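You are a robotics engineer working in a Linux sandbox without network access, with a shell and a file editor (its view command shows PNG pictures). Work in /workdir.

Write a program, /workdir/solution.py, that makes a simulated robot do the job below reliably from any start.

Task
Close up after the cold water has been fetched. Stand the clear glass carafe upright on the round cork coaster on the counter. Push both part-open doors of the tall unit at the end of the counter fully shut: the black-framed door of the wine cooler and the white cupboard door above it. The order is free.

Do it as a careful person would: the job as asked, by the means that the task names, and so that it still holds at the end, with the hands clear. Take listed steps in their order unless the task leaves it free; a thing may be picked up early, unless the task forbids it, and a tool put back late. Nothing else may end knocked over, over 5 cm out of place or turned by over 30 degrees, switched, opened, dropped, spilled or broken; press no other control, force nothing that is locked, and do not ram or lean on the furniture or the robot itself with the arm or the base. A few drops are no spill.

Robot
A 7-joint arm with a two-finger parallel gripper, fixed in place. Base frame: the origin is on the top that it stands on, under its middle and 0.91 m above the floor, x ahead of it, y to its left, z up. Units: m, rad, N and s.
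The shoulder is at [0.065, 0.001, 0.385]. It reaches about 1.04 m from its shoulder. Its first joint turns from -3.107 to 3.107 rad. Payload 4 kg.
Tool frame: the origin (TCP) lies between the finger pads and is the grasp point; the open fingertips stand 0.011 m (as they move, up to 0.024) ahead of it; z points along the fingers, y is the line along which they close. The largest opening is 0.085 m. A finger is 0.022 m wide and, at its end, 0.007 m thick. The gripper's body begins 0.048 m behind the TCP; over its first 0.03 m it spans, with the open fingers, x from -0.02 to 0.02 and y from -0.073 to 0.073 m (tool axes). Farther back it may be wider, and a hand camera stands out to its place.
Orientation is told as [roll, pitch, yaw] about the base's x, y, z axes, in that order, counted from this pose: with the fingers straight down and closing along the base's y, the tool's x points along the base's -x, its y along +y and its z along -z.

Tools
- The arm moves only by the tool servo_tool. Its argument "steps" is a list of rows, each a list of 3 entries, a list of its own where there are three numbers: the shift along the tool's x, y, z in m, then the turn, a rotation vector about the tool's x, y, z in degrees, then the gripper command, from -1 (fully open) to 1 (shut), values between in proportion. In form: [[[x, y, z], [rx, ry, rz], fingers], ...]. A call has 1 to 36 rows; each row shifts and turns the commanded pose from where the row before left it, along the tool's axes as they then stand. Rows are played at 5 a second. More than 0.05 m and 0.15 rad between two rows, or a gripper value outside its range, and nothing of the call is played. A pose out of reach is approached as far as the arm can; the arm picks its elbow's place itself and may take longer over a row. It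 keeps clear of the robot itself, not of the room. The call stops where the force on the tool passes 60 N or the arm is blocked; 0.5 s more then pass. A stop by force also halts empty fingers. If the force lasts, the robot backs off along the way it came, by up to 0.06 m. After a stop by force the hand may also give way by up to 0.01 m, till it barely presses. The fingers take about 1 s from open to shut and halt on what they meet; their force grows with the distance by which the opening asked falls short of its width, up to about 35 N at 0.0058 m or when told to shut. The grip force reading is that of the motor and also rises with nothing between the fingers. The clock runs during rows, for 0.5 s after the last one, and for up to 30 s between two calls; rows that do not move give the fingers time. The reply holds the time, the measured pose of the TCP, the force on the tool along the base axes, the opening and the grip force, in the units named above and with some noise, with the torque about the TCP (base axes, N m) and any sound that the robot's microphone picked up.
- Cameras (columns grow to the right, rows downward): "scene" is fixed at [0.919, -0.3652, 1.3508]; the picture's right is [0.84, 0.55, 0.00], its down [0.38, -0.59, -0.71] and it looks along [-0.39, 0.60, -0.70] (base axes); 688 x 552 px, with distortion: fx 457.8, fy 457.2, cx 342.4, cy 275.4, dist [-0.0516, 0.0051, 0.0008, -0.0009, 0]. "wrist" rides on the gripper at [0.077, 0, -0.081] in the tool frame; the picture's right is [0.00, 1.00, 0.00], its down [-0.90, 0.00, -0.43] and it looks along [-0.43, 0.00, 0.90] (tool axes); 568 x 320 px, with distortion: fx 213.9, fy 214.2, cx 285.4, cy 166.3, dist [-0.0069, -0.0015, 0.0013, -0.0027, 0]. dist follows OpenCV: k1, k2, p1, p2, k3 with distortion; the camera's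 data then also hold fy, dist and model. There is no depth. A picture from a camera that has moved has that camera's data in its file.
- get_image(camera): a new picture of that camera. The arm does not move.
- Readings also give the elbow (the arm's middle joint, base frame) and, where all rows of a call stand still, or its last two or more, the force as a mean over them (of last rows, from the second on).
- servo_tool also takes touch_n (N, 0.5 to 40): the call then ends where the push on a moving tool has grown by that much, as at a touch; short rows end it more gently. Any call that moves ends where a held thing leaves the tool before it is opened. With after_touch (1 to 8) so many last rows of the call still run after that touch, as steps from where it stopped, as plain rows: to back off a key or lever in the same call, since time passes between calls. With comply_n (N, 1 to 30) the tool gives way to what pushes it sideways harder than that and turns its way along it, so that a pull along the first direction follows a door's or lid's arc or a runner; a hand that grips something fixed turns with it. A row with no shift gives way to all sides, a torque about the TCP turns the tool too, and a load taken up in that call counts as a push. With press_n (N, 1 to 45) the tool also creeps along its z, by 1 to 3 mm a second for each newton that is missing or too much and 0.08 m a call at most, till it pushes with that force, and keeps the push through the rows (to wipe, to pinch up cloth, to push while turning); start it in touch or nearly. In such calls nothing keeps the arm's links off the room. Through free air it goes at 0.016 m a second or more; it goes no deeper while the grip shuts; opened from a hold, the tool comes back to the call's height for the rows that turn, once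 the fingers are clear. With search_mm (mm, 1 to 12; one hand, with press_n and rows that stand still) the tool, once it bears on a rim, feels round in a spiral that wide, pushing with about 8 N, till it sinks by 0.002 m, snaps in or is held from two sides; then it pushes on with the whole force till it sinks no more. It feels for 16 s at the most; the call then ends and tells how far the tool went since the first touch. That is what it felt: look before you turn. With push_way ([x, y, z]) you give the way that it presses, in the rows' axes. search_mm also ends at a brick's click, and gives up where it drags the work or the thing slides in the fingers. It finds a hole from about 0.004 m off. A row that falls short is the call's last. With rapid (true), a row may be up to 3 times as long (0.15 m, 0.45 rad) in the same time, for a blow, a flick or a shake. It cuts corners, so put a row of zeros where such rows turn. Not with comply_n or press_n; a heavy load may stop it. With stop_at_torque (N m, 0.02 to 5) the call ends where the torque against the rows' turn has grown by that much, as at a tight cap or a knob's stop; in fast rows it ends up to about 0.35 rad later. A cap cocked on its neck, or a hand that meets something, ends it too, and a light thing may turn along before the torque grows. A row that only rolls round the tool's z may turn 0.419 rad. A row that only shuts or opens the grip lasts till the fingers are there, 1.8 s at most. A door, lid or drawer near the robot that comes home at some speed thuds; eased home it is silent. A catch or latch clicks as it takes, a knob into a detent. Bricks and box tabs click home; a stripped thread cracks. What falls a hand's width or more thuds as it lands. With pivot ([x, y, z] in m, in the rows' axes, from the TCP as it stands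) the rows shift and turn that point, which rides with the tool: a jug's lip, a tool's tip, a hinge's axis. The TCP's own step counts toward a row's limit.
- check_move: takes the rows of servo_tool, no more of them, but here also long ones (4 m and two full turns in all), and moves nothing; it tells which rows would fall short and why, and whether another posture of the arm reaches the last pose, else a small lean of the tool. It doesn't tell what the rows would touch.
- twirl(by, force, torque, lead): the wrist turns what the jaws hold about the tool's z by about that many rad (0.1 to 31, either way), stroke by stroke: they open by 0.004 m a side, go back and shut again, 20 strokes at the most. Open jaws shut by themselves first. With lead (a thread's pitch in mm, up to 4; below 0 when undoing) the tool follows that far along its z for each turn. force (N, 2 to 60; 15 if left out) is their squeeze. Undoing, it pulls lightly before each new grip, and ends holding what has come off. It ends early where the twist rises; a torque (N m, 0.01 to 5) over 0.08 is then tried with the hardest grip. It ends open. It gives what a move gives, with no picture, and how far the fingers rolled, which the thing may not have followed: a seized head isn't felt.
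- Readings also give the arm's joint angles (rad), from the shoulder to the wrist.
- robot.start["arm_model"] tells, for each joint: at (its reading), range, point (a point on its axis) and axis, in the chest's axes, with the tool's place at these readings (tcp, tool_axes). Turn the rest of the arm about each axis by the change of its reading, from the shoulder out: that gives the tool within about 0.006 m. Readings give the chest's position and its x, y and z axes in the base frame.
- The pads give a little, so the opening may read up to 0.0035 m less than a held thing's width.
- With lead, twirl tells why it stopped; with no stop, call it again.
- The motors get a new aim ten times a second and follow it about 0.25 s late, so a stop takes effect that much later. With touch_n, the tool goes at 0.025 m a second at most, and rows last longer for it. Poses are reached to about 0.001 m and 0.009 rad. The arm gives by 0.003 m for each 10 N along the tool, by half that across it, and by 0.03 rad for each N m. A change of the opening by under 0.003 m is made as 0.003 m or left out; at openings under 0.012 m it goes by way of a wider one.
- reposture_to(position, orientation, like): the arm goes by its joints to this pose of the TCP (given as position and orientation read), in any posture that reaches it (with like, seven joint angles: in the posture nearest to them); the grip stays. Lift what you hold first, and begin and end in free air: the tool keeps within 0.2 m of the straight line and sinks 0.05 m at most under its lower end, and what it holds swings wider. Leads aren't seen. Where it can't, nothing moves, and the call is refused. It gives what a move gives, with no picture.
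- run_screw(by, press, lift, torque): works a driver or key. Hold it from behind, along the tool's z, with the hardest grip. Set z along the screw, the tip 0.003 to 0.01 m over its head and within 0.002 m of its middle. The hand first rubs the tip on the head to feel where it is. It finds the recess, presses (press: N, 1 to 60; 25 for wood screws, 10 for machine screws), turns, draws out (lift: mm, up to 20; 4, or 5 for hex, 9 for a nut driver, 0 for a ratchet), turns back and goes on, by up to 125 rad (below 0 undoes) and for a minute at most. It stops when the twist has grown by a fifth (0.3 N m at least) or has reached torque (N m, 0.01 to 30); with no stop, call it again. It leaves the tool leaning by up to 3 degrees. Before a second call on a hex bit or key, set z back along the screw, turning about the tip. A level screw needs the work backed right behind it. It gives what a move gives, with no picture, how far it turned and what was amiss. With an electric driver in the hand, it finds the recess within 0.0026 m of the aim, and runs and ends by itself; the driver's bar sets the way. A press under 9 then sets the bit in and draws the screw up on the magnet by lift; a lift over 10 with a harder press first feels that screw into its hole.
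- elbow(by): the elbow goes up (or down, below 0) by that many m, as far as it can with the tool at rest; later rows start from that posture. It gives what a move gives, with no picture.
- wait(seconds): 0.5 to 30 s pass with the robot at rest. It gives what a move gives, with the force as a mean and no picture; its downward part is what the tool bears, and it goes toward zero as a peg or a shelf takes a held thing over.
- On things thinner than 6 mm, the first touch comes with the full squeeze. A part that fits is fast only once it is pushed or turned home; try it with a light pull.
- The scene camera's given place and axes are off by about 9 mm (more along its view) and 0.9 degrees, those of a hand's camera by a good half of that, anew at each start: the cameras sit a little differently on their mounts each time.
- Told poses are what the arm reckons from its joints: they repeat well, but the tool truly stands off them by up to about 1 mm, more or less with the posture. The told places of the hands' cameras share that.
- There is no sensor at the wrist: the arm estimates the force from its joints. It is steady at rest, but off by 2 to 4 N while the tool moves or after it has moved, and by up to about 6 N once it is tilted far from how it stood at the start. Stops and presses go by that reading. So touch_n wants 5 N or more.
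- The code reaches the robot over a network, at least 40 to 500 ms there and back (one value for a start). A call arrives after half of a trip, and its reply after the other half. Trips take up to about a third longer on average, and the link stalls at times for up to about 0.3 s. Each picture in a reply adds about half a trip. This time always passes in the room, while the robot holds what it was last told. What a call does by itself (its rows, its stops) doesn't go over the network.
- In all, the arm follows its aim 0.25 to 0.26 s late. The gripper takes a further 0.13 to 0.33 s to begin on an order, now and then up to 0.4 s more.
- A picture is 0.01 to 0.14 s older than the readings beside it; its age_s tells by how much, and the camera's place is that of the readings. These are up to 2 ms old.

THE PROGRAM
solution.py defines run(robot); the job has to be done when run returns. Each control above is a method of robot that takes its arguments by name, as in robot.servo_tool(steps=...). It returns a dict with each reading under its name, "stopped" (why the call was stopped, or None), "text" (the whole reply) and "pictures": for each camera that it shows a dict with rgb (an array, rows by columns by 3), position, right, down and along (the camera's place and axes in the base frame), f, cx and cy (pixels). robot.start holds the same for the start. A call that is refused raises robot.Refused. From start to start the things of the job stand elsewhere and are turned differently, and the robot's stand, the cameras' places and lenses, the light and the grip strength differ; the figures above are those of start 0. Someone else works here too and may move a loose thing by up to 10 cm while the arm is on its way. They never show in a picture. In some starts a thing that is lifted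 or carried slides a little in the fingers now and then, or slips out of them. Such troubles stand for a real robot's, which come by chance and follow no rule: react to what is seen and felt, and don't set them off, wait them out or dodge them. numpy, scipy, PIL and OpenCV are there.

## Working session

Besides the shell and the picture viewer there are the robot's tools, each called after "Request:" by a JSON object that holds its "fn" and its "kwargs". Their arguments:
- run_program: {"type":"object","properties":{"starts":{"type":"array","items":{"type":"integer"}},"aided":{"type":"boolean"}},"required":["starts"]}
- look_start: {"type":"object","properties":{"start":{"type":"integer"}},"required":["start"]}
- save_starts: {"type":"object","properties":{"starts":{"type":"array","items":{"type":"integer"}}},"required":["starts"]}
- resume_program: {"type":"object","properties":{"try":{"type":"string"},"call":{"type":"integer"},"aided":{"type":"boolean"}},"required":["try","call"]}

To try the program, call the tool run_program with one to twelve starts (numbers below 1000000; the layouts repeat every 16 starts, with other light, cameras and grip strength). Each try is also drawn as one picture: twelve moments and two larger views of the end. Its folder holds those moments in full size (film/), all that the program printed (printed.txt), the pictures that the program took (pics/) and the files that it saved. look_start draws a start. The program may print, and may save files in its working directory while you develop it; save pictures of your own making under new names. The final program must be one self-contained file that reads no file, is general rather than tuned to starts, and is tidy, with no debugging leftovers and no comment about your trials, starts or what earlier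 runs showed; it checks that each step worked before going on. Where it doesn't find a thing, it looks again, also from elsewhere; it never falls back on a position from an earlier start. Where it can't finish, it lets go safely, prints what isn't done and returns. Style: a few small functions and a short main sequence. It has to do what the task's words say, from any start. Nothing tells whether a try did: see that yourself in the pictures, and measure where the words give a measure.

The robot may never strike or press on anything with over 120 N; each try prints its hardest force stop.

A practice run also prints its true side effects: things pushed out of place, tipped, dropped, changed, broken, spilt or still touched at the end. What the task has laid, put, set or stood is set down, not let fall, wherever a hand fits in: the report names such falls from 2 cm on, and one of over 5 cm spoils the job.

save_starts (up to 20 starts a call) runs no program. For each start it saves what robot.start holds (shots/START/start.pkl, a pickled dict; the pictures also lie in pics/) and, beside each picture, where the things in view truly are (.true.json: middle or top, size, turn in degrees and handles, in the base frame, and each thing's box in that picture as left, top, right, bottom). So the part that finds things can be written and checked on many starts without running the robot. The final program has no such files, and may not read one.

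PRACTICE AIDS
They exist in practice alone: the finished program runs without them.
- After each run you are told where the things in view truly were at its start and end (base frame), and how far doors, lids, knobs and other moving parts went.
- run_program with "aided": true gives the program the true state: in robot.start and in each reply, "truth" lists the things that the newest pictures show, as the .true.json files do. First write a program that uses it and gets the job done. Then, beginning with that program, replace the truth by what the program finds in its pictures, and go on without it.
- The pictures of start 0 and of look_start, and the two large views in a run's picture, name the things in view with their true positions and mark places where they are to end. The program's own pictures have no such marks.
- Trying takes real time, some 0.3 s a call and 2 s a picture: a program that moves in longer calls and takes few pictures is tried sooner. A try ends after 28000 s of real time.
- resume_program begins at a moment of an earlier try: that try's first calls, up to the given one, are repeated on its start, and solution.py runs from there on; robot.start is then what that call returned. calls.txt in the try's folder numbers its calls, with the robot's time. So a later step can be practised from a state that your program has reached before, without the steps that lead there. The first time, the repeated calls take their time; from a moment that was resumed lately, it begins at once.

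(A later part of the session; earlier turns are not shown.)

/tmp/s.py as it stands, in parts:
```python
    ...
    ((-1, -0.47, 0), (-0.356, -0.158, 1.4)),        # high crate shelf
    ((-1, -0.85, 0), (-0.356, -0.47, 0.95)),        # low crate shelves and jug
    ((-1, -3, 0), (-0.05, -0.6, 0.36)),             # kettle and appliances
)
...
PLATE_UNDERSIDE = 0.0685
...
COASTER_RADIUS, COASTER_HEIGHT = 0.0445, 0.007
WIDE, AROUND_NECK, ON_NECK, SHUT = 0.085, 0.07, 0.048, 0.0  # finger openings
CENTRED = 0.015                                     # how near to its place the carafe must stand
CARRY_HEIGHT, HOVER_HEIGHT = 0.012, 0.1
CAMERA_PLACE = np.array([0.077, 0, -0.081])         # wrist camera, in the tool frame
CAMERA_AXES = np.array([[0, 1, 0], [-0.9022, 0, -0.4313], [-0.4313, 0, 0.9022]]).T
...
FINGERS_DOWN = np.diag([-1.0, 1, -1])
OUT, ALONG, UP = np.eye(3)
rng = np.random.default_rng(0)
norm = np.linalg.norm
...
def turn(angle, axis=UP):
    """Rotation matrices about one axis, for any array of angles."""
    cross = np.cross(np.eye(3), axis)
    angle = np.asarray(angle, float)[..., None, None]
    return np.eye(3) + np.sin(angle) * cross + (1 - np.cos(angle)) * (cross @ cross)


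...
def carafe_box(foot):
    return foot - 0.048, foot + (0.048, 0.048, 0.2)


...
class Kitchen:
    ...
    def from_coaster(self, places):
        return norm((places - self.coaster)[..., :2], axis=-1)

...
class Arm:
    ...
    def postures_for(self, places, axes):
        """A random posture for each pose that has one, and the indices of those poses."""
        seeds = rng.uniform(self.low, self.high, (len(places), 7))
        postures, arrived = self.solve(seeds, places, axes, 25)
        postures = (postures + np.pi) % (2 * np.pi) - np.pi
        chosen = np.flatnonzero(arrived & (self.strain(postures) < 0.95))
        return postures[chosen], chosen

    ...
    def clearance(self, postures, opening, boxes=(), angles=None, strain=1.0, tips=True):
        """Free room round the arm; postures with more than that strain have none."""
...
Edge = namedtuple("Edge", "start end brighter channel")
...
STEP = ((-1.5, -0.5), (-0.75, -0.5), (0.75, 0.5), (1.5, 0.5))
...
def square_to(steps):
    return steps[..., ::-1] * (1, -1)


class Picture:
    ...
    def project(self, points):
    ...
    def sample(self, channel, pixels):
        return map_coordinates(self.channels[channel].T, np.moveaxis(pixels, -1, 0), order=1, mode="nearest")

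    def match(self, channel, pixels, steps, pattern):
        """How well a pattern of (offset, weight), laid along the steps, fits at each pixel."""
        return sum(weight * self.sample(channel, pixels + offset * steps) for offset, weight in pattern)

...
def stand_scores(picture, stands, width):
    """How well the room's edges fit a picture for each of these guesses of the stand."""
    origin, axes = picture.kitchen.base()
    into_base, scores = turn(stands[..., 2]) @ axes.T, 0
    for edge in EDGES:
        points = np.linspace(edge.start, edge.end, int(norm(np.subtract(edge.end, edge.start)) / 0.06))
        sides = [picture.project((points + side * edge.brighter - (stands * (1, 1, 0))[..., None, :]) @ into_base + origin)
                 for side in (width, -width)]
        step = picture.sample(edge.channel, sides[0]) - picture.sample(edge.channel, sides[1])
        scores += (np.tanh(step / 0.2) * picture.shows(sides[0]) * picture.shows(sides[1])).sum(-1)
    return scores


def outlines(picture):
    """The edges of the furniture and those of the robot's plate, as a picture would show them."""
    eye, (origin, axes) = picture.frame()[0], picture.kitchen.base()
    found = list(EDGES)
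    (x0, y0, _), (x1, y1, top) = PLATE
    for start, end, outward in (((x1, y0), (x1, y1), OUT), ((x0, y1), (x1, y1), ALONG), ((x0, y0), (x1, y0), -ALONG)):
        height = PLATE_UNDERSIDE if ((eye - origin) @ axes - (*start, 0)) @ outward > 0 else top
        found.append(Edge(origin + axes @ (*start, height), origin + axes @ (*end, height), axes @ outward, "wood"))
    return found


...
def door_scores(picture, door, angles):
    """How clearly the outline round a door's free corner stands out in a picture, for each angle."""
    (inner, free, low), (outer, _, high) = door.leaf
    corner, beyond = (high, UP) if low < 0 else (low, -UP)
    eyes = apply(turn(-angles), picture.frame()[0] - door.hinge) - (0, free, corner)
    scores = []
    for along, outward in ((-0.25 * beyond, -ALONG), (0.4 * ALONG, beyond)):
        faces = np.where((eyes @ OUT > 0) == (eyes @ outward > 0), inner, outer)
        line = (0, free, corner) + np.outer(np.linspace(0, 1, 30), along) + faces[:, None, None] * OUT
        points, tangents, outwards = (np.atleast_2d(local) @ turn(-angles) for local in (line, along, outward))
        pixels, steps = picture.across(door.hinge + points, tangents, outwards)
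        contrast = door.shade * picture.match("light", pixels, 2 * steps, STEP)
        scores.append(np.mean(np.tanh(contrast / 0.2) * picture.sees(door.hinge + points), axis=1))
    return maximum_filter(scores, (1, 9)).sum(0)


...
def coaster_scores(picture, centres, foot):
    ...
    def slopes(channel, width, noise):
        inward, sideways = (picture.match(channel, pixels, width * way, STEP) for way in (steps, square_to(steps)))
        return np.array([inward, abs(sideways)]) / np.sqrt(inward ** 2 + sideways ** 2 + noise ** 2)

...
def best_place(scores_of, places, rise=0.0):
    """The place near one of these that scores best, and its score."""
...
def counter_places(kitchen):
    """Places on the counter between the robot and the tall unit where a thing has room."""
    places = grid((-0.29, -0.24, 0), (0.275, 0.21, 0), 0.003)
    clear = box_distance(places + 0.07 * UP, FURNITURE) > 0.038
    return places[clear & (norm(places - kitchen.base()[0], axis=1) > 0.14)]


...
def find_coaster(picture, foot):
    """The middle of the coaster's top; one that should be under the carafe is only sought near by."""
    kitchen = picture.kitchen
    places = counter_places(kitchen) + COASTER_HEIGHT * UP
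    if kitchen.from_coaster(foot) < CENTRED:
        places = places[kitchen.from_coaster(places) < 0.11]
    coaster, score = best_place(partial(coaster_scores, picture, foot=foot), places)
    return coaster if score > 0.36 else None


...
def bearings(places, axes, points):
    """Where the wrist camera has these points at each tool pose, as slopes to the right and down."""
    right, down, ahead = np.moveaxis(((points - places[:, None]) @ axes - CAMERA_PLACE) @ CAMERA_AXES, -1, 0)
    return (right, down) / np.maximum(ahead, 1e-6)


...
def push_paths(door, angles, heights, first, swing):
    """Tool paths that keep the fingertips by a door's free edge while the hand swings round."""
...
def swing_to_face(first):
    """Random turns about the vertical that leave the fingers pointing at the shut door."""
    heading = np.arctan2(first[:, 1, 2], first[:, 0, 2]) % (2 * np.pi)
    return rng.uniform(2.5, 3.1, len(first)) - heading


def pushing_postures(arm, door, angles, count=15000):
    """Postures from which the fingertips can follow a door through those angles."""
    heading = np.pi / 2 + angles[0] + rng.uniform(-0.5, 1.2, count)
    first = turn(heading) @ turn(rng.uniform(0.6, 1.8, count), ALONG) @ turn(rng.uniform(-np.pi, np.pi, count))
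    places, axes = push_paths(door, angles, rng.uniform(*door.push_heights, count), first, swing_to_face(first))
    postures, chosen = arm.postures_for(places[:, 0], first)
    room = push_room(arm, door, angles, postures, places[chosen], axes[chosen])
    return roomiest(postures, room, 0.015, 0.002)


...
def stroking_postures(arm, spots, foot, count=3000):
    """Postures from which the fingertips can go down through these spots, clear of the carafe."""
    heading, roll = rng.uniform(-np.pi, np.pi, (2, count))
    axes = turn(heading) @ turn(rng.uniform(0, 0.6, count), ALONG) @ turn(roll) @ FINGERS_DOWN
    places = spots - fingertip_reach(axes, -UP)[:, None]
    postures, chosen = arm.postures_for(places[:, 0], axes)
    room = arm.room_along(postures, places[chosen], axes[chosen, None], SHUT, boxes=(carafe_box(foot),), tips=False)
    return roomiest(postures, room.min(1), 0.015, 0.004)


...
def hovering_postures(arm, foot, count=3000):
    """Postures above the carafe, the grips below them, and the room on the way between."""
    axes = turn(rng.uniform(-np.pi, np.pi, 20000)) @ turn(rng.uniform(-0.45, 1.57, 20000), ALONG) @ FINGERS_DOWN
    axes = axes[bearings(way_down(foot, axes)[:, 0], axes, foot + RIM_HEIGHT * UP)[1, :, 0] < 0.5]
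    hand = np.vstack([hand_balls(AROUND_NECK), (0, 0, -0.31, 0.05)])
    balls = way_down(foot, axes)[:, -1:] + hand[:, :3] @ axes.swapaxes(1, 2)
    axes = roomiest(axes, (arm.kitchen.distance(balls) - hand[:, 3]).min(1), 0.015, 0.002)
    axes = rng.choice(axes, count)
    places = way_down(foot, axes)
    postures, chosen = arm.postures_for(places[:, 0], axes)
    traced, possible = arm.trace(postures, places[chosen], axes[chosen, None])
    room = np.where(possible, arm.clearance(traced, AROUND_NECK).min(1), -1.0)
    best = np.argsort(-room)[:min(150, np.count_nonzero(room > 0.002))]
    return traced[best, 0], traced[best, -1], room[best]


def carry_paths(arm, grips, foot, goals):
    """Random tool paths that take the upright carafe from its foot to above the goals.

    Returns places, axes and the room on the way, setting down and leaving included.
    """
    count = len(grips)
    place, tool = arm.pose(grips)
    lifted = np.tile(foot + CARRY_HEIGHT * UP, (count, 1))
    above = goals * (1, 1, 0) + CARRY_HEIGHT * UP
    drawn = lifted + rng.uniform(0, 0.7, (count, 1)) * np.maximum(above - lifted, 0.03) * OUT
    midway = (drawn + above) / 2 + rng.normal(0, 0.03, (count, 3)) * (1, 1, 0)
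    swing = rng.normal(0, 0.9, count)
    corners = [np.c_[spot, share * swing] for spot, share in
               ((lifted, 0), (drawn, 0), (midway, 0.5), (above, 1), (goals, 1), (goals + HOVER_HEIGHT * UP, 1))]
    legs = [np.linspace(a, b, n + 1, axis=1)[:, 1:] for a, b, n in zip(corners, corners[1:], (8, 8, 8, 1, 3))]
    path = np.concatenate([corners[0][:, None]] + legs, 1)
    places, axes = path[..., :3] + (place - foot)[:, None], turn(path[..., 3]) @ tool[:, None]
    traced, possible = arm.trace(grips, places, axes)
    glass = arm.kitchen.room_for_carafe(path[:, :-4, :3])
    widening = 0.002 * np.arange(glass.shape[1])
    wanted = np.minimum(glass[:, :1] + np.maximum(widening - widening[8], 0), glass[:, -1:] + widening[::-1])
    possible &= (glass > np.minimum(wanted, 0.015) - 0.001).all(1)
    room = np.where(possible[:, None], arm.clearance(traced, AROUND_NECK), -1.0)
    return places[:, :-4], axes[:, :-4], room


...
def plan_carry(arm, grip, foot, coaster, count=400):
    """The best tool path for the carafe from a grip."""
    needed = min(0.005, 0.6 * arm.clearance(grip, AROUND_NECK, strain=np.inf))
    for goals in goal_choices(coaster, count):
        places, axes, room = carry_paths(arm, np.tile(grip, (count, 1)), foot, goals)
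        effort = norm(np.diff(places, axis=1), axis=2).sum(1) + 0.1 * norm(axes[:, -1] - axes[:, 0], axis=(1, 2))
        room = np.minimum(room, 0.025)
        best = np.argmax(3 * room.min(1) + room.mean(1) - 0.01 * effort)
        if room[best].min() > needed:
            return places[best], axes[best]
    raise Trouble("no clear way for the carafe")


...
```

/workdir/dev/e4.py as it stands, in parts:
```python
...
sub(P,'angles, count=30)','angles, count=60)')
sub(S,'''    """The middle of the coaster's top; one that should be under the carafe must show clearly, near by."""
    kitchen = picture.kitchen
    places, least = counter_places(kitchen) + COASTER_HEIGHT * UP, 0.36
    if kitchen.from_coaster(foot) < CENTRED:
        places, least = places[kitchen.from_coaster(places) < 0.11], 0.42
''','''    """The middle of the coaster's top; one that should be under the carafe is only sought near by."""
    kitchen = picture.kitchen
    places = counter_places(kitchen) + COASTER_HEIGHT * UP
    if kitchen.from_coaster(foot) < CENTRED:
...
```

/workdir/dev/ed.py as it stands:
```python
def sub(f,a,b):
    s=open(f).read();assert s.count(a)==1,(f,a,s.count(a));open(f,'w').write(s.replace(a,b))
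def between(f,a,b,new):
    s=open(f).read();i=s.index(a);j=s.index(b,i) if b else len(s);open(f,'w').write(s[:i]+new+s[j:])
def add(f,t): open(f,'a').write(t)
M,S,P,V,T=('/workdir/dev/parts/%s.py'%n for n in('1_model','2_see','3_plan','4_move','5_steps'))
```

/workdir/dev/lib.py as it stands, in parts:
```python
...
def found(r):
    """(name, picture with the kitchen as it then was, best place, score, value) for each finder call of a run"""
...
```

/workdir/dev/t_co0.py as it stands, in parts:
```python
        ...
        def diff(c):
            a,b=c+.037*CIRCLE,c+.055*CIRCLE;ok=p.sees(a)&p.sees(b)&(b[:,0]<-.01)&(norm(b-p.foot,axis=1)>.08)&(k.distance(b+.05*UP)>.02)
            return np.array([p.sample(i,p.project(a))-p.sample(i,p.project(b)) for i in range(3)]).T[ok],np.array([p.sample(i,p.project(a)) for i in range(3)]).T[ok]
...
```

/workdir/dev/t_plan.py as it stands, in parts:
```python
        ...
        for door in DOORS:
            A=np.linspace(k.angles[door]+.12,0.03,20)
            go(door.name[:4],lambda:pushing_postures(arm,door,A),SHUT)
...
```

```bash
cd /workdir/dev; export OMP_NUM_THREADS=1; cp -r parts parts_bak3; cat > e10.py <<'E'
from ed import *
sub(M,'''    ((-1, -0.85, 0), (-0.356, -0.47, 0.95)),        # low crate shelves and jug
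''','''    ((-1, -0.9, 0), (-0.356, -0.47, 3)),            # low crate shelves, jug and wall lamp
    ((-1, -3, 0), (-0.25, -0.9, 3)),                # wall racks and hanging plant
''')
sub(S,'''        return map_coordinates(self.channels[channel].T, np.moveaxis(pixels, -1, 0), order=1, mode="nearest")
''','''        coordinates = np.moveaxis(pixels, -1, 0)
        return map_coordinates(self.channels[channel].T, coordinates, order=1, mode="nearest")
''')
between(S,'        sides = [picture.project((points + side','        step = picture.sample','''        points = points - (stands * (1, 1, 0))[..., None, :]
        sides = [picture.project((points + side * edge.brighter) @ into_base + origin)
                 for side in (width, -width)]
''')
between(S,'    for start, end, outward in (((x1','    return found','''    sides = (((x1, y0), (x1, y1), OUT), ((x0, y1), (x1, y1), ALONG), ((x0, y0), (x1, y0), -ALONG))
    for start, end, outward in sides:
        height = PLATE_UNDERSIDE if ((eye - origin) @ axes - (*start, 0)) @ outward > 0 else top
        ends = [origin + axes @ (*corner, height) for corner in (start, end)]
        found.append(Edge(*ends, axes @ outward, "wood"))
''')
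sub(S,'''(np.atleast_2d(local) @ turn(-angles) for local in (line, along, outward))''','''(np.atleast_2d(local) @ turn(-angles)
                                      for local in (line, along, outward))''')
sub(S,'''(picture.match(channel, pixels, width * way, STEP) for way in (steps, square_to(steps)))''','''(picture.match(channel, pixels, width * way, STEP)
                            for way in (steps, square_to(steps)))''')
between(S,'''    """The middle of the coaster's top; one''',None,'''    """The middle of the coaster's top; one that should be under the carafe must show clearly, near by."""
    kitchen = picture.kitchen
    places, least = counter_places(kitchen) + COASTER_HEIGHT * UP, 0.36
    if kitchen.from_coaster(foot) < CENTRED:
        places, least = places[kitchen.from_coaster(places) < 0.11], 0.42
    coaster, score = best_place(partial(coaster_scores, picture, foot=foot), places)
    return coaster if score > least else None
''')
sub(P,'''    right, down, ahead = np.moveaxis(((points - places[:, None]) @ axes - CAMERA_PLACE) @ CAMERA_AXES, -1, 0)
''','''    in_tool = (points - places[:, None]) @ axes
    right, down, ahead = np.moveaxis((in_tool - CAMERA_PLACE) @ CAMERA_AXES, -1, 0)
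''')
between(P,'    heading = np.pi / 2 + angles[0]','    postures, chosen = arm.postures_for(places[:, 0], first)','''    ranges = ((-0.5, 1.2), (0.6, 1.8), (-np.pi, np.pi), door.push_heights)
    slant, pitch, roll, heights = (rng.uniform(*limits, count) for limits in ranges)
    first = turn(np.pi / 2 + angles[0] + slant) @ turn(pitch, ALONG) @ turn(roll)
    places, axes = push_paths(door, angles, heights, first, swing_to_face(first))
''')
sub(P,'axes[chosen, None], SHUT, boxes=(carafe_box(foot),), tips=False)','''axes[chosen, None], SHUT,
                          boxes=(carafe_box(foot),), tips=False)''')
sub(P,'''    axes = turn(rng.uniform(-np.pi, np.pi, 20000)) @ turn(rng.uniform(-0.45, 1.57, 20000), ALONG) @ FINGERS_DOWN
''','''    heading, pitch = rng.uniform((-np.pi, -0.45), (np.pi, 1.57), (20000, 2)).T
    axes = turn(heading) @ turn(pitch, ALONG) @ FINGERS_DOWN
''')
between(P,'    corners = [np.c_[spot','    path = np.concatenate','''    spots = (lifted, drawn, midway, above, goals, goals + HOVER_HEIGHT * UP)
    corners = [np.c_[spot, share * swing] for spot, share in zip(spots, (0, 0, 0.5, 1, 1, 1))]
    legs = [np.linspace(start, end, steps + 1, axis=1)[:, 1:]
            for start, end, steps in zip(corners, corners[1:], (8, 8, 8, 1, 3))]
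''')
between(P,'    wanted = np.minimum(glass[:, :1]','    room = np.where(possible[:, None], arm.clearance(traced, AROUND','''    leaving, arriving = glass[:, :1] + np.maximum(widening - widening[8], 0), glass[:, -1:] + widening[::-1]
    possible &= (glass > np.minimum(leaving, arriving).clip(max=0.015) - 0.001).all(1)
''')
between(P,'        effort = norm(np.diff','        room = np.minimum(room, 0.025)','''        length = norm(np.diff(places, axis=1), axis=2).sum(1)
        effort = length + 0.1 * norm(axes[:, -1] - axes[:, 0], axis=(1, 2))
''')
E
python e10.py; sed -i 's/k.angles\[door\]+.12/k.angles[door]+.1/' t_plan.py; (timeout 570 python t_plan.py 0 1 2 3 4 5 6 7 > p0.txt & timeout 570 python t_plan.py 8 9 10 11 12 13 14 15 > p1.txt; wait); cat p0.txt p1.txt | python -c "
import sys,re
for l in sys.stdin: print(l.split()[0],re.findall(r' n(\d+)',l),re.findall('TROUBLE.*',l))"
```

```text
0 ['39', '54', '45', '112', '50', '130', '29', '16', '20'] []
1 ['75', '76', '103', '80', '93', '23', '24', '42', '44'] []
2 ['36', '57', '45', '83', '121', '349', '32', '132', '144'] []
3 ['69', '66', '73', '154', '81', '120', '29', '102', '29', '60', '42'] []
4 ['79', '74', '80', '52', '122', '145', '130', '52', '56'] []
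5 ['107', '178', '79', '62', '95', '53', '90', '107', '274'] []
6 ['59', '73', '77', '103', '108', '37', '22', '19', '66'] []
7 ['56', '65', '37', '97', '77', '132', '154', '36', '39'] []
8 ['68', '67', '62', '98', '71', '70', '57', '36', '30', '16', '15'] []
9 ['68', '70', '57', '89', '92', '23', '19', '15', '19'] []
10 ['51', '34', '136', '194', '66', '33', '25', '11', '13'] []
11 ['162', '140', '89', '80', '104', '113', '24', '121', '142'] []
12 ['148', '123', '124', '157', '170'] ['TROUBLE no clear way for the arm']
13 ['40', '57', '80', '52', '59', '130', '25', '117', '130'] []
14 ['63', '70', '99', '60', '59', '35', '106', '93', '21'] []
15 ['70', '68', '55', '28', '83', '52', '30', '36', '16'] []
```

```bash
cd /workdir/dev; cat parts/*.py > ../solution.py; python -m py_compile ../solution.py && wc -l ../solution.py; grep -n -i -E "print|open\(|pickle|truth|spy|trial|layout" ../solution.py; md5sum ../solution.py
```

```text
1100 ../solution.py
1091:    print(f"Not done: {what} ({reason}).")
3413086d131b756bd5b9b471e8b296d9  ../solution.py
```

Request:
{"fn": "run_program", "kwargs": {"starts": [144,145,146,147,148,149,150,151]}}

```text
start 144: the program ran to its end; ended at 234 s after 74 calls; force stops 0; side effects: none; picture: runs/024_start144/film.png
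truly, at the start (base frame, m): soda carafe middle [0.187, 0.231, 0.093], turned -80.0 degrees; cork coaster middle [0.267, 0.264, 0.004], turned -9.0 degrees; high cupboard door middle [0.731, 0.382, 1.025], turned to 25.0 degrees (shut 0.0, open 100.0); wine cooler door middle [0.775, 0.358, -0.079], turned to 35.0 degrees (shut 0.0, open 105.0)
truly, at the end (base frame, m): soda carafe middle [0.269, 0.262, 0.1], turned -95.0 degrees; cork coaster middle [0.268, 0.265, 0.004], turned -9.0 degrees; high cupboard door middle [0.625, 0.454, 1.025], turned to -0.0 degrees (shut 0.0, open 100.0); wine cooler door middle [0.623, 0.446, -0.079], turned to -0.0 degrees (shut 0.0, open 105.0); wine glass middle [-0.014, 0.361, 0.392], turned 45.0 degrees; wine glass middle [-0.074, 0.301, 0.392], turned 45.0 degrees; wine glass middle [-0.134, 0.24, 0.392], turned 45.0 degrees; wine glass middle [-0.081, 0.428, 0.392], turned 45.0 degrees; caddy lid middle [-0.034, 0.391, 0.109], turned 45.0 degrees; caddy lid middle [-0.097, 0.299, 0.109], turned 45.0 degrees; wine glass middle [-0.141, 0.368, 0.392], turned 45.0 degrees
truly, parts that move: high cupboard door turns from 0 (shut) to 100 (open) degrees: 25 at the start, -0 to 25 on the way, -0 at the end; wine cooler door turns from 0 (shut) to 105 (open) degrees: 35 at the start, -0 to 35 on the way, -0 at the end

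start 145: the program ran to its end; ended at 337 s after 109 calls; force stops 0; side effects: none; picture: runs/024_start145/film.png
truly, at the start (base frame, m): soda carafe middle [0.333, -0.11, 0.093], turned 17.0 degrees; cork coaster middle [0.163, -0.191, 0.004], turned -18.0 degrees; high cupboard door middle [0.382, -0.731, 1.025], turned to 25.0 degrees (shut 0.0, open 100.0); wine cooler door middle [0.358, -0.775, -0.079], turned to 35.0 degrees (shut 0.0, open 105.0); red wine bottle middle [0.446, -0.345, 0.412], turned -41.0 degrees; wine glass middle [0.361, 0.014, 0.392], turned -45.0 degrees; wine glass middle [0.301, 0.074, 0.392], turned -45.0 degrees; white wine bottle middle [0.516, -0.414, 0.412], turned -35.0 degrees; wine glass middle [0.361, 0.014, 0.682], turned -45.0 degrees; white wine bottle middle [0.58, -0.346, 0.412], turned -39.0 degrees; wine glass middle [0.428, 0.081, 0.392], turned -45.0 degrees; wine glass middle [0.301, 0.074, 0.682], turned -45.0 degrees; wine glass middle [0.24, 0.134, 0.392], turned -45.0 degrees; wine glass middle [0.368, 0.141, 0.392], turned -45.0 degrees; wine glass middle [0.428, 0.081, 0.682], turned -45.0 degrees; wine glass middle [0.361, -0.406, 0.826], turned -33.0 degrees
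truly, at the end (base frame, m): soda carafe middle [0.158, -0.191, 0.1], turned 5.0 degrees; cork coaster middle [0.163, -0.191, 0.004], turned -18.0 degrees; high cupboard door middle [0.454, -0.625, 1.025], turned to -0.0 degrees (shut 0.0, open 100.0); wine cooler door middle [0.446, -0.623, -0.079], turned to -0.0 degrees (shut 0.0, open 105.0); wine glass middle [0.361, 0.014, 0.392], turned -45.0 degrees; wine glass middle [0.301, 0.074, 0.392], turned -45.0 degrees; wine glass middle [0.24, 0.134, 0.392], turned -45.0 degrees; wine glass middle [0.428, 0.081, 0.392], turned -45.0 degrees; wine glass middle [0.368, 0.141, 0.392], turned -45.0 degrees; caddy lid middle [0.374, 0.05, 0.109], turned -45.0 degrees; wine glass middle [0.361, 0.014, 0.682], turned -45.0 degrees; caddy lid middle [0.282, 0.114, 0.109], turned -45.0 degrees
truly, parts that move: high cupboard door turns from 0 (shut) to 100 (open) degrees: 25 at the start, -0 to 25 on the way, -0 at the end; wine cooler door turns from 0 (shut) to 105 (open) degrees: 35 at the start, -0 to 35 on the way, -0 at the end

start 146: the program ran to its end; ended at 319 s after 98 calls; force stops 0; side effects: none; picture: runs/024_start146/film.png
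truly, at the start (base frame, m): soda carafe middle [0.037, 0.45, 0.093], turned 125.0 degrees; cork coaster middle [0.255, 0.222, 0.004], turned 42.0 degrees; high cupboard door middle [0.731, 0.382, 1.025], turned to 25.0 degrees (shut 0.0, open 100.0); wine cooler door middle [0.775, 0.358, -0.079], turned to 35.0 degrees (shut 0.0, open 105.0)
truly, at the end (base frame, m): soda carafe middle [0.254, 0.221, 0.1], turned 106.0 degrees; cork coaster middle [0.255, 0.222, 0.004], turned 42.0 degrees; high cupboard door middle [0.625, 0.454, 1.025], turned to -0.0 degrees (shut 0.0, open 100.0); wine cooler door middle [0.623, 0.446, -0.079], turned to -0.0 degrees (shut 0.0, open 105.0); wine glass middle [-0.014, 0.361, 0.392], turned 45.0 degrees; wine glass middle [-0.074, 0.301, 0.392], turned 45.0 degrees; wine glass middle [-0.134, 0.24, 0.392], turned 45.0 degrees; wine glass middle [-0.081, 0.428, 0.392], turned 45.0 degrees; wine glass middle [-0.141, 0.368, 0.392], turned 45.0 degrees; wine glass middle [-0.014, 0.361, 0.682], turned 45.0 degrees; wine glass middle [-0.202, 0.308, 0.392], turned 45.0 degrees
truly, parts that move: high cupboard door turns from 0 (shut) to 100 (open) degrees: 25 at the start, -0 to 25 on the way, -0 at the end; wine cooler door turns from 0 (shut) to 105 (open) degrees: 35 at the start, -0 to 35 on the way, -0 at the end

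start 147: the program ran to its end; ended at 403 s after 139 calls; force stops 0; side effects: none; picture: runs/024_start147/film.png
truly, at the start (base frame, m): soda carafe middle [0.074, 0.429, 0.093], turned -122.0 degrees; cork coaster middle [0.199, 0.078, 0.004], turned 26.0 degrees; high cupboard door middle [0.731, 0.382, 1.025], turned to 25.0 degrees (shut 0.0, open 100.0); wine cooler door middle [0.775, 0.358, -0.079], turned to 35.0 degrees (shut 0.0, open 105.0)
truly, at the end (base frame, m): soda carafe middle [0.198, 0.074, 0.1], turned -114.0 degrees; cork coaster middle [0.199, 0.078, 0.004], turned 26.0 degrees; high cupboard door middle [0.625, 0.454, 1.025], turned to -0.0 degrees (shut 0.0, open 100.0); wine cooler door middle [0.623, 0.446, -0.079], turned to -0.0 degrees (shut 0.0, open 105.0); wine glass middle [-0.014, 0.361, 0.392], turned 45.0 degrees; wine glass middle [-0.074, 0.301, 0.392], turned 45.0 degrees; wine glass middle [-0.134, 0.24, 0.392], turned 45.0 degrees; wine glass middle [-0.081, 0.428, 0.392], turned 45.0 degrees; wine glass middle [-0.141, 0.368, 0.392], turned 45.0 degrees; caddy lid middle [-0.035, 0.39, 0.109], turned 45.0 degrees; caddy lid middle [-0.098, 0.298, 0.109], turned 45.0 degrees; wine glass middle [-0.202, 0.308, 0.392], turned 45.0 degrees; wine glass middle [-0.014, 0.361, 0.682], turned 45.0 degrees; wine glass middle [-0.074, 0.301, 0.682], turned 45.0 degrees; rooibos caddy middle [-0.035, 0.39, 0.063], turned 45.0 degrees; rosehip caddy middle [-0.098, 0.298, 0.063], turned 45.0 degrees
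truly, parts that move: high cupboard door turns from 0 (shut) to 100 (open) degrees: 25 at the start, -0 to 25 on the way, -0 at the end; wine cooler door turns from 0 (shut) to 105 (open) degrees: 35 at the start, -0 to 35 on the way, -0 at the end; kettle switch turns from 0 (shut) to 14 (open) degrees: 0 at the start, 0 to 0 on the way, 0 at the end

start 148: the program ran to its end; ended at 349 s after 113 calls; force stops 0; side effects: none; picture: runs/024_start148/film.png
truly, at the start (base frame, m): soda carafe middle [0.344, -0.228, 0.093], turned -9.0 degrees; cork coaster middle [0.147, -0.243, 0.004], turned 115.0 degrees; high cupboard door middle [0.382, -0.731, 1.025], turned to 25.0 degrees (shut 0.0, open 100.0); wine cooler door middle [0.358, -0.775, -0.079], turned to 35.0 degrees (shut 0.0, open 105.0); wine glass middle [0.361, 0.014, 0.392], turned -45.0 degrees; wine glass middle [0.301, 0.074, 0.392], turned -45.0 degrees; wine glass middle [0.361, 0.014, 0.682], turned -45.0 degrees; wine glass middle [0.428, 0.081, 0.392], turned -45.0 degrees; wine glass middle [0.301, 0.074, 0.682], turned -45.0 degrees; wine glass middle [0.24, 0.134, 0.392], turned -45.0 degrees; wine glass middle [0.368, 0.141, 0.392], turned -45.0 degrees; wine glass middle [0.428, 0.081, 0.682], turned -45.0 degrees; wine glass middle [0.24, 0.134, 0.682], turned -45.0 degrees; wine glass middle [0.368, 0.141, 0.682], turned -45.0 degrees; wine glass middle [0.308, 0.202, 0.392], turned -45.0 degrees; wine glass middle [0.423, -0.468, 0.826], turned -44.0 degrees
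truly, at the end (base frame, m): soda carafe middle [0.143, -0.248, 0.1], turned 10.0 degrees; cork coaster middle [0.147, -0.243, 0.004], turned 115.0 degrees; high cupboard door middle [0.454, -0.625, 1.025], turned to -0.0 degrees (shut 0.0, open 100.0); wine cooler door middle [0.446, -0.623, -0.079], turned to -0.0 degrees (shut 0.0, open 105.0); wine glass middle [0.361, 0.014, 0.392], turned -45.0 degrees; wine glass middle [0.301, 0.074, 0.392], turned -45.0 degrees; wine glass middle [0.24, 0.134, 0.392], turned -45.0 degrees; wine glass middle [0.428, 0.081, 0.392], turned -45.0 degrees; wine glass middle [0.368, 0.141, 0.392], turned -45.0 degrees; wine glass middle [0.361, 0.014, 0.682], turned -45.0 degrees; wine glass middle [0.308, 0.202, 0.392], turned -45.0 degrees; wine glass middle [0.301, 0.074, 0.682], turned -45.0 degrees; latte glass middle [0.156, 0.212, 0.512], turned -45.0 degrees; caddy lid middle [0.385, 0.103, 0.109], turned -45.0 degrees
truly, parts that move: high cupboard door turns from 0 (shut) to 100 (open) degrees: 25 at the start, -0 to 25 on the way, -0 at the end; wine cooler door turns from 0 (shut) to 105 (open) degrees: 35 at the start, -0 to 35 on the way, -0 at the end; wine cooler dial turns from 0 (shut) to 120 (open) degrees: 0 at the start, 0 to 0 on the way, 0 at the end

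start 149: the program ran to its end; ended at 347 s after 120 calls; force stops 0; side effects: none; picture: runs/024_start149/film.png
truly, at the start (base frame, m): soda carafe middle [-0.176, 0.41, 0.093], turned -117.0 degrees; cork coaster middle [0.024, 0.26, 0.004], turned -65.0 degrees; high cupboard door middle [0.247, 0.787, 1.025], turned to 25.0 degrees (shut 0.0, open 100.0); wine cooler door middle [0.295, 0.801, -0.079], turned to 35.0 degrees (shut 0.0, open 105.0)
truly, at the end (base frame, m): soda carafe middle [0.027, 0.26, 0.1], turned 110.0 degrees; cork coaster middle [0.024, 0.26, 0.004], turned -65.0 degrees; high cupboard door middle [0.121, 0.763, 1.025], turned to -0.0 degrees (shut 0.0, open 100.0); wine cooler door middle [0.126, 0.756, -0.079], turned to -0.0 degrees (shut 0.0, open 105.0); wine glass middle [-0.265, 0.245, 0.392], turned 90.0 degrees; wine glass middle [-0.265, 0.16, 0.392], turned 90.0 degrees; wine glass middle [-0.265, 0.075, 0.392], turned 90.0 degrees; wine glass middle [-0.36, 0.16, 0.392], turned 90.0 degrees
truly, parts that move: high cupboard door turns from 0 (shut) to 100 (open) degrees: 25 at the start, -0 to 25 on the way, -0 at the end; wine cooler door turns from 0 (shut) to 105 (open) degrees: 35 at the start, -0 to 35 on the way, -0 at the end; kettle lid turns from 0 (shut) to 82 (open) degrees: -0 at the start, -0 to -0 on the way, -0 at the end; capsule lid turns from 0 (shut) to 100 (open) degrees: -0 at the start, -0 to -0 on the way, -0 at the end

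start 150: the program ran to its end; ended at 299 s after 94 calls; force stops 0; side effects: none; picture: runs/024_start150/film.png
truly, at the start (base frame, m): soda carafe middle [0.456, -0.083, 0.093], turned -46.0 degrees; cork coaster middle [0.209, -0.262, 0.004], turned 137.0 degrees; high cupboard door middle [0.382, -0.731, 1.025], turned to 25.0 degrees (shut 0.0, open 100.0); wine cooler door middle [0.358, -0.775, -0.079], turned to 35.0 degrees (shut 0.0, open 105.0); red wine bottle middle [0.446, -0.345, 0.412], turned -41.0 degrees; wine glass middle [0.361, 0.014, 0.392], turned -45.0 degrees; red wine bottle middle [0.515, -0.28, 0.412], turned -51.0 degrees; wine glass middle [0.301, 0.074, 0.392], turned -45.0 degrees; wine glass middle [0.361, 0.014, 0.682], turned -45.0 degrees; wine glass middle [0.428, 0.081, 0.392], turned -45.0 degrees; white wine bottle middle [0.516, -0.414, 0.412], turned -35.0 degrees; white wine bottle middle [0.58, -0.346, 0.412], turned -39.0 degrees; wine glass middle [0.301, 0.074, 0.682], turned -45.0 degrees; wine glass middle [0.24, 0.134, 0.392], turned -45.0 degrees; wine glass middle [0.368, 0.141, 0.392], turned -45.0 degrees; wine glass middle [0.428, 0.081, 0.682], turned -45.0 degrees
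truly, at the end (base frame, m): soda carafe middle [0.207, -0.262, 0.1], turned -45.0 degrees; cork coaster middle [0.209, -0.262, 0.004], turned 137.0 degrees; high cupboard door middle [0.454, -0.625, 1.025], turned to -0.0 degrees (shut 0.0, open 100.0); wine cooler door middle [0.446, -0.623, -0.079], turned to -0.0 degrees (shut 0.0, open 105.0); wine glass middle [0.361, 0.014, 0.392], turned -45.0 degrees; wine glass middle [0.301, 0.074, 0.392], turned -45.0 degrees; wine glass middle [0.24, 0.134, 0.392], turned -45.0 degrees; wine glass middle [0.428, 0.081, 0.392], turned -45.0 degrees; wine glass middle [0.368, 0.141, 0.392], turned -45.0 degrees; wine glass middle [0.308, 0.202, 0.392], turned -45.0 degrees
truly, parts that move: high cupboard door turns from 0 (shut) to 100 (open) degrees: 25 at the start, -0 to 25 on the way, -0 at the end; wine cooler door turns from 0 (shut) to 105 (open) degrees: 35 at the start, -0 to 35 on the way, -0 at the end

start 151: the program ran to its end; ended at 362 s after 114 calls; force stops 0; side effects: none; picture: runs/024_start151/film.png
truly, at the start (base frame, m): soda carafe middle [0.043, 0.453, 0.093], turned -58.0 degrees; cork coaster middle [0.149, 0.301, 0.004], turned 32.0 degrees; high cupboard door middle [0.695, 0.346, 1.025], turned to 25.0 degrees (shut 0.0, open 100.0); wine cooler door middle [0.74, 0.322, -0.079], turned to 35.0 degrees (shut 0.0, open 105.0)
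truly, at the end (base frame, m): soda carafe middle [0.149, 0.3, 0.1], turned -83.0 degrees; cork coaster middle [0.149, 0.301, 0.004], turned 32.0 degrees; high cupboard door middle [0.59, 0.418, 1.025], turned to -0.0 degrees (shut 0.0, open 100.0); wine cooler door middle [0.588, 0.41, -0.079], turned to -0.0 degrees (shut 0.0, open 105.0); wine glass middle [-0.049, 0.325, 0.392], turned 45.0 degrees; wine glass middle [-0.11, 0.265, 0.392], turned 45.0 degrees; wine glass middle [-0.17, 0.205, 0.392], turned 45.0 degrees; wine glass middle [-0.117, 0.392, 0.392], turned 45.0 degrees; wine glass middle [-0.177, 0.332, 0.392], turned 45.0 degrees; caddy lid middle [-0.079, 0.345, 0.109], turned 45.0 degrees; wine glass middle [-0.049, 0.325, 0.682], turned 45.0 degrees; caddy lid middle [-0.143, 0.253, 0.109], turned 45.0 degrees; wine glass middle [-0.237, 0.272, 0.392], turned 45.0 degrees; wine glass middle [-0.11, 0.265, 0.682], turned 45.0 degrees; latte glass middle [-0.247, 0.12, 0.512], turned 45.0 degrees
truly, parts that move: high cupboard door turns from 0 (shut) to 100 (open) degrees: 25 at the start, -0 to 25 on the way, -0 at the end; wine cooler door turns from 0 (shut) to 105 (open) degrees: 35 at the start, -0 to 35 on the way, -0 at the end; kettle switch turns from 0 (shut) to 14 (open) degrees: 0 at the start, 0 to 0 on the way, 0 at the end
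```

Request:
{"fn": "run_program", "kwargs": {"starts": [152,153,154,155,156,157,158,159]}}

```text
start 152: the program ran to its end; ended at 459 s after 152 calls; force stops 0; side effects: none; picture: runs/025_start152/film.png
truly, at the start (base frame, m): soda carafe middle [0.069, 0.268, 0.093], turned -45.0 degrees; cork coaster middle [0.323, 0.166, 0.004], turned -49.0 degrees; high cupboard door middle [0.731, 0.382, 1.025], turned to 25.0 degrees (shut 0.0, open 100.0); wine cooler door middle [0.775, 0.358, -0.079], turned to 35.0 degrees (shut 0.0, open 105.0)
truly, at the end (base frame, m): soda carafe middle [0.324, 0.163, 0.1], turned -55.0 degrees; cork coaster middle [0.323, 0.166, 0.004], turned -49.0 degrees; high cupboard door middle [0.625, 0.454, 1.025], turned to -0.0 degrees (shut 0.0, open 100.0); wine cooler door middle [0.623, 0.446, -0.079], turned to -0.0 degrees (shut 0.0, open 105.0); wine glass middle [-0.014, 0.361, 0.392], turned 45.0 degrees; wine glass middle [-0.074, 0.301, 0.392], turned 45.0 degrees; wine glass middle [-0.134, 0.24, 0.392], turned 45.0 degrees; wine glass middle [-0.081, 0.428, 0.392], turned 45.0 degrees; wine glass middle [-0.141, 0.368, 0.392], turned 45.0 degrees; wine glass middle [-0.014, 0.361, 0.682], turned 45.0 degrees; wine glass middle [-0.202, 0.308, 0.392], turned 45.0 degrees
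truly, parts that move: high cupboard door turns from 0 (shut) to 100 (open) degrees: 25 at the start, -0 to 25 on the way, -0 at the end; wine cooler door turns from 0 (shut) to 105 (open) degrees: 35 at the start, -0 to 35 on the way, -0 at the end

start 153: the program ran to its end; ended at 292 s after 95 calls; force stops 0; side effects: none; picture: runs/025_start153/film.png
truly, at the start (base frame, m): soda carafe middle [0.197, 0.183, 0.093], turned 149.0 degrees; cork coaster middle [0.238, 0.076, 0.004], turned 40.0 degrees; high cupboard door middle [0.731, 0.382, 1.025], turned to 25.0 degrees (shut 0.0, open 100.0); wine cooler door middle [0.775, 0.358, -0.079], turned to 35.0 degrees (shut 0.0, open 105.0)
truly, at the end (base frame, m): soda carafe middle [0.236, 0.074, 0.1], turned 149.0 degrees; cork coaster middle [0.238, 0.076, 0.004], turned 40.0 degrees; high cupboard door middle [0.625, 0.454, 1.025], turned to -0.0 degrees (shut 0.0, open 100.0); wine cooler door middle [0.623, 0.446, -0.079], turned to -0.0 degrees (shut 0.0, open 105.0); wine glass middle [-0.014, 0.361, 0.392], turned 45.0 degrees; wine glass middle [-0.074, 0.301, 0.392], turned 45.0 degrees; wine glass middle [-0.134, 0.24, 0.392], turned 45.0 degrees; wine glass middle [-0.141, 0.368, 0.392], turned 45.0 degrees
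truly, parts that move: high cupboard door turns from 0 (shut) to 100 (open) degrees: 25 at the start, 0 to 25 on the way, -0 at the end; wine cooler door turns from 0 (shut) to 105 (open) degrees: 35 at the start, -0 to 35 on the way, -0 at the end

start 154: the program ran to its end; ended at 269 s after 88 calls; force stops 0; side effects: none; picture: runs/025_start154/film.png
truly, at the start (base frame, m): soda carafe middle [0.243, -0.11, 0.093], turned -39.0 degrees; cork coaster middle [0.117, -0.228, 0.004], turned 178.0 degrees; high cupboard door middle [0.382, -0.731, 1.025], turned to 25.0 degrees (shut 0.0, open 100.0); wine cooler door middle [0.358, -0.775, -0.079], turned to 35.0 degrees (shut 0.0, open 105.0); red wine bottle middle [0.446, -0.345, 0.412], turned -41.0 degrees; wine glass middle [0.361, 0.014, 0.392], turned -45.0 degrees; wine glass middle [0.301, 0.074, 0.392], turned -45.0 degrees; white wine bottle middle [0.516, -0.414, 0.412], turned -35.0 degrees; wine glass middle [0.361, 0.014, 0.682], turned -45.0 degrees; white wine bottle middle [0.58, -0.346, 0.412], turned -39.0 degrees; wine glass middle [0.428, 0.081, 0.392], turned -45.0 degrees; wine glass middle [0.301, 0.074, 0.682], turned -45.0 degrees; wine glass middle [0.24, 0.134, 0.392], turned -45.0 degrees; wine glass middle [0.368, 0.141, 0.392], turned -45.0 degrees; white wine bottle middle [0.65, -0.28, 0.412], turned -43.0 degrees; wine glass middle [0.424, -0.342, 0.826], turned -55.0 degrees
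truly, at the end (base frame, m): soda carafe middle [0.115, -0.227, 0.1], turned -45.0 degrees; cork coaster middle [0.117, -0.228, 0.004], turned 178.0 degrees; high cupboard door middle [0.454, -0.625, 1.025], turned to -0.0 degrees (shut 0.0, open 100.0); wine cooler door middle [0.446, -0.623, -0.079], turned to -0.0 degrees (shut 0.0, open 105.0); wine glass middle [0.361, 0.014, 0.392], turned -45.0 degrees; wine glass middle [0.301, 0.074, 0.392], turned -45.0 degrees; wine glass middle [0.24, 0.134, 0.392], turned -45.0 degrees; wine glass middle [0.428, 0.081, 0.392], turned -45.0 degrees; caddy lid middle [0.332, 0.049, 0.109], turned -45.0 degrees; wine glass middle [0.368, 0.141, 0.392], turned -45.0 degrees; caddy lid middle [0.24, 0.113, 0.109], turned -45.0 degrees; wine glass middle [0.308, 0.202, 0.392], turned -45.0 degrees; rooibos caddy middle [0.332, 0.049, 0.063], turned -45.0 degrees; latte glass middle [0.156, 0.212, 0.512], turned -45.0 degrees; wine glass middle [0.361, 0.014, 0.682], turned -45.0 degrees
truly, parts that move: high cupboard door turns from 0 (shut) to 100 (open) degrees: 25 at the start, -0 to 25 on the way, -0 at the end; wine cooler door turns from 0 (shut) to 105 (open) degrees: 35 at the start, -0 to 35 on the way, -0 at the end

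start 155: the program ran to its end; ended at 260 s after 90 calls; force stops 0; side effects: none; picture: runs/025_start155/film.png
truly, at the start (base frame, m): soda carafe middle [-0.118, 0.282, 0.093], turned 55.0 degrees; cork coaster middle [0.077, 0.283, 0.004], turned -101.0 degrees; high cupboard door middle [0.247, 0.787, 1.025], turned to 25.0 degrees (shut 0.0, open 100.0); wine cooler door middle [0.295, 0.801, -0.079], turned to 35.0 degrees (shut 0.0, open 105.0)
truly, at the end (base frame, m): soda carafe middle [0.081, 0.281, 0.1], turned 53.0 degrees; cork coaster middle [0.077, 0.283, 0.004], turned -101.0 degrees; high cupboard door middle [0.121, 0.763, 1.025], turned to -0.0 degrees (shut 0.0, open 100.0); wine cooler door middle [0.126, 0.756, -0.079], turned to 0.0 degrees (shut 0.0, open 105.0); wine glass middle [-0.265, 0.245, 0.392], turned 90.0 degrees; wine glass middle [-0.265, 0.16, 0.392], turned 90.0 degrees; wine glass middle [-0.265, 0.075, 0.392], turned 90.0 degrees; wine glass middle [-0.36, 0.245, 0.392], turned 90.0 degrees; wine glass middle [-0.36, 0.16, 0.392], turned 90.0 degrees; caddy lid middle [-0.256, 0.2, 0.109], turned 90.0 degrees; wine glass middle [-0.265, 0.245, 0.682], turned 90.0 degrees; caddy lid middle [-0.236, 0.09, 0.109], turned 90.0 degrees; wine glass middle [-0.265, 0.16, 0.682], turned 90.0 degrees; wine glass middle [-0.36, 0.075, 0.392], turned 90.0 degrees; latte glass middle [-0.26, -0.04, 0.512], turned 90.0 degrees; rooibos caddy middle [-0.256, 0.2, 0.063], turned 90.0 degrees
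truly, parts that move: high cupboard door turns from 0 (shut) to 100 (open) degrees: 25 at the start, -0 to 25 on the way, -0 at the end; wine cooler door turns from 0 (shut) to 105 (open) degrees: 35 at the start, -0 to 35 on the way, 0 at the end

start 156: the program ran to its end; ended at 531 s after 175 calls; force stops 0; side effects: none; picture: runs/025_start156/film.png
truly, at the start (base frame, m): soda carafe middle [-0.14, 0.257, 0.093], turned -13.0 degrees; cork coaster middle [0.102, 0.209, 0.004], turned -141.0 degrees; high cupboard door middle [0.247, 0.737, 1.025], turned to 25.0 degrees (shut 0.0, open 100.0); wine cooler door middle [0.295, 0.751, -0.079], turned to 35.0 degrees (shut 0.0, open 105.0)
truly, at the end (base frame, m): soda carafe middle [0.106, 0.262, 0.1], turned -6.0 degrees; cork coaster middle [0.102, 0.252, 0.004], turned -141.0 degrees; high cupboard door middle [0.121, 0.713, 1.025], turned to -0.0 degrees (shut 0.0, open 100.0); wine cooler door middle [0.126, 0.706, -0.079], turned to -0.0 degrees (shut 0.0, open 105.0); wine glass middle [-0.265, 0.195, 0.392], turned 90.0 degrees; wine glass middle [-0.265, 0.11, 0.392], turned 90.0 degrees; wine glass middle [-0.265, 0.025, 0.392], turned 90.0 degrees; caddy lid middle [-0.26, 0.15, 0.109], turned 90.0 degrees; wine glass middle [-0.36, 0.195, 0.392], turned 90.0 degrees; wine glass middle [-0.36, 0.11, 0.392], turned 90.0 degrees; caddy lid middle [-0.24, 0.04, 0.109], turned 90.0 degrees
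truly, parts that move: high cupboard door turns from 0 (shut) to 100 (open) degrees: 25 at the start, -0 to 25 on the way, -0 at the end; wine cooler door turns from 0 (shut) to 105 (open) degrees: 35 at the start, -0 to 35 on the way, -0 at the end; kettle lid turns from 0 (shut) to 82 (open) degrees: -0 at the start, -0 to -0 on the way, -0 at the end; upper right coffee drawer slides from 0 (shut) to 403 (open) mm: 0 at the start, 0 to 0 on the way, 0 at the end

start 157: the program ran to its end; ended at 254 s after 87 calls; force stops 0; side effects: none; picture: runs/025_start157/film.png
truly, at the start (base frame, m): soda carafe middle [0.151, 0.387, 0.093], turned -164.0 degrees; cork coaster middle [0.191, 0.185, 0.004], turned -12.0 degrees; high cupboard door middle [0.731, 0.382, 1.025], turned to 25.0 degrees (shut 0.0, open 100.0); wine cooler door middle [0.775, 0.358, -0.079], turned to 35.0 degrees (shut 0.0, open 105.0)
truly, at the end (base frame, m): soda carafe middle [0.191, 0.184, 0.1], turned -166.0 degrees; cork coaster middle [0.191, 0.185, 0.004], turned -12.0 degrees; high cupboard door middle [0.625, 0.454, 1.025], turned to -0.0 degrees (shut 0.0, open 100.0); wine cooler door middle [0.623, 0.446, -0.079], turned to -0.0 degrees (shut 0.0, open 105.0); wine glass middle [-0.014, 0.361, 0.392], turned 45.0 degrees; wine glass middle [-0.074, 0.301, 0.392], turned 45.0 degrees; wine glass middle [-0.134, 0.24, 0.392], turned 45.0 degrees; wine glass middle [-0.081, 0.428, 0.392], turned 45.0 degrees; wine glass middle [-0.141, 0.368, 0.392], turned 45.0 degrees; wine glass middle [-0.014, 0.361, 0.682], turned 45.0 degrees; wine glass middle [-0.202, 0.308, 0.392], turned 45.0 degrees; wine glass middle [-0.074, 0.301, 0.682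], turned 45.0 degrees
truly, parts that move: high cupboard door turns from 0 (shut) to 100 (open) degrees: 25 at the start, -0 to 25 on the way, -0 at the end; wine cooler door turns from 0 (shut) to 105 (open) degrees: 35 at the start, -0 to 35 on the way, -0 at the end

start 158: the program ran to its end; ended at 325 s after 111 calls; force stops 0; side effects: none; picture: runs/025_start158/film.png
truly, at the start (base frame, m): soda carafe middle [0.295, -0.08, 0.093], turned 98.0 degrees; cork coaster middle [0.146, -0.238, 0.004], turned -56.0 degrees; high cupboard door middle [0.382, -0.731, 1.025], turned to 25.0 degrees (shut 0.0, open 100.0); wine cooler door middle [0.358, -0.775, -0.079], turned to 35.0 degrees (shut 0.0, open 105.0); red wine bottle middle [0.446, -0.345, 0.412], turned -41.0 degrees; red wine bottle middle [0.515, -0.28, 0.412], turned -51.0 degrees; wine glass middle [0.361, 0.014, 0.392], turned -45.0 degrees; wine glass middle [0.301, 0.074, 0.392], turned -45.0 degrees; white wine bottle middle [0.516, -0.414, 0.412], turned -35.0 degrees; wine glass middle [0.361, 0.014, 0.682], turned -45.0 degrees; white wine bottle middle [0.58, -0.346, 0.412], turned -39.0 degrees; wine glass middle [0.428, 0.081, 0.392], turned -45.0 degrees; wine glass middle [0.301, 0.074, 0.682], turned -45.0 degrees; wine glass middle [0.24, 0.134, 0.392], turned -45.0 degrees; wine glass middle [0.368, 0.141, 0.392], turned -45.0 degrees; white wine bottle middle [0.65, -0.28, 0.412], turned -43.0 degrees
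truly, at the end (base frame, m): soda carafe middle [0.142, -0.24, 0.1], turned 98.0 degrees; cork coaster middle [0.146, -0.238, 0.004], turned -56.0 degrees; high cupboard door middle [0.454, -0.625, 1.025], turned to -0.0 degrees (shut 0.0, open 100.0); wine cooler door middle [0.446, -0.623, -0.079], turned to -0.0 degrees (shut 0.0, open 105.0); wine glass middle [0.361, 0.014, 0.392], turned -45.0 degrees; wine glass middle [0.301, 0.074, 0.392], turned -45.0 degrees; wine glass middle [0.24, 0.134, 0.392], turned -45.0 degrees; wine glass middle [0.428, 0.081, 0.392], turned -45.0 degrees; wine glass middle [0.368, 0.141, 0.392], turned -45.0 degrees
truly, parts that move: high cupboard door turns from 0 (shut) to 100 (open) degrees: 25 at the start, -0 to 25 on the way, -0 at the end; wine cooler door turns from 0 (shut) to 105 (open) degrees: 35 at the start, -0 to 35 on the way, -0 at the end

start 159: the program ran to its end; ended at 316 s after 109 calls; force stops 0; side effects: none; picture: runs/025_start159/film.png
truly, at the start (base frame, m): soda carafe middle [0.131, 0.334, 0.093], turned -160.0 degrees; cork coaster middle [0.263, 0.15, 0.004], turned 46.0 degrees; high cupboard door middle [0.731, 0.382, 1.025], turned to 25.0 degrees (shut 0.0, open 100.0); wine cooler door middle [0.775, 0.358, -0.079], turned to 35.0 degrees (shut 0.0, open 105.0)
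truly, at the end (base frame, m): soda carafe middle [0.262, 0.145, 0.1], turned -158.0 degrees; cork coaster middle [0.263, 0.15, 0.004], turned 46.0 degrees; high cupboard door middle [0.625, 0.454, 1.025], turned to -0.0 degrees (shut 0.0, open 100.0); wine cooler door middle [0.623, 0.446, -0.079], turned to -0.0 degrees (shut 0.0, open 105.0); wine glass middle [-0.014, 0.361, 0.392], turned 45.0 degrees; wine glass middle [-0.074, 0.301, 0.392], turned 45.0 degrees; wine glass middle [-0.134, 0.24, 0.392], turned 45.0 degrees; wine glass middle [-0.081, 0.428, 0.392], turned 45.0 degrees; wine glass middle [-0.141, 0.368, 0.392], turned 45.0 degrees; wine glass middle [-0.014, 0.361, 0.682], turned 45.0 degrees; wine glass middle [-0.202, 0.308, 0.392], turned 45.0 degrees; wine glass middle [-0.074, 0.301, 0.682], turned 45.0 degrees; latte glass middle [-0.212, 0.156, 0.512], turned 45.0 degrees; caddy lid middle [-0.098, 0.381, 0.109], turned 45.0 degrees; wine glass middle [-0.134, 0.24, 0.682], turned 45.0 degrees; caddy lid middle [-0.162, 0.289, 0.109], turned 45.0 degrees
truly, parts that move: high cupboard door turns from 0 (shut) to 100 (open) degrees: 25 at the start, 0 to 25 on the way, -0 at the end; wine cooler door turns from 0 (shut) to 105 (open) degrees: 35 at the start, -0 to 35 on the way, -0 at the end
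```

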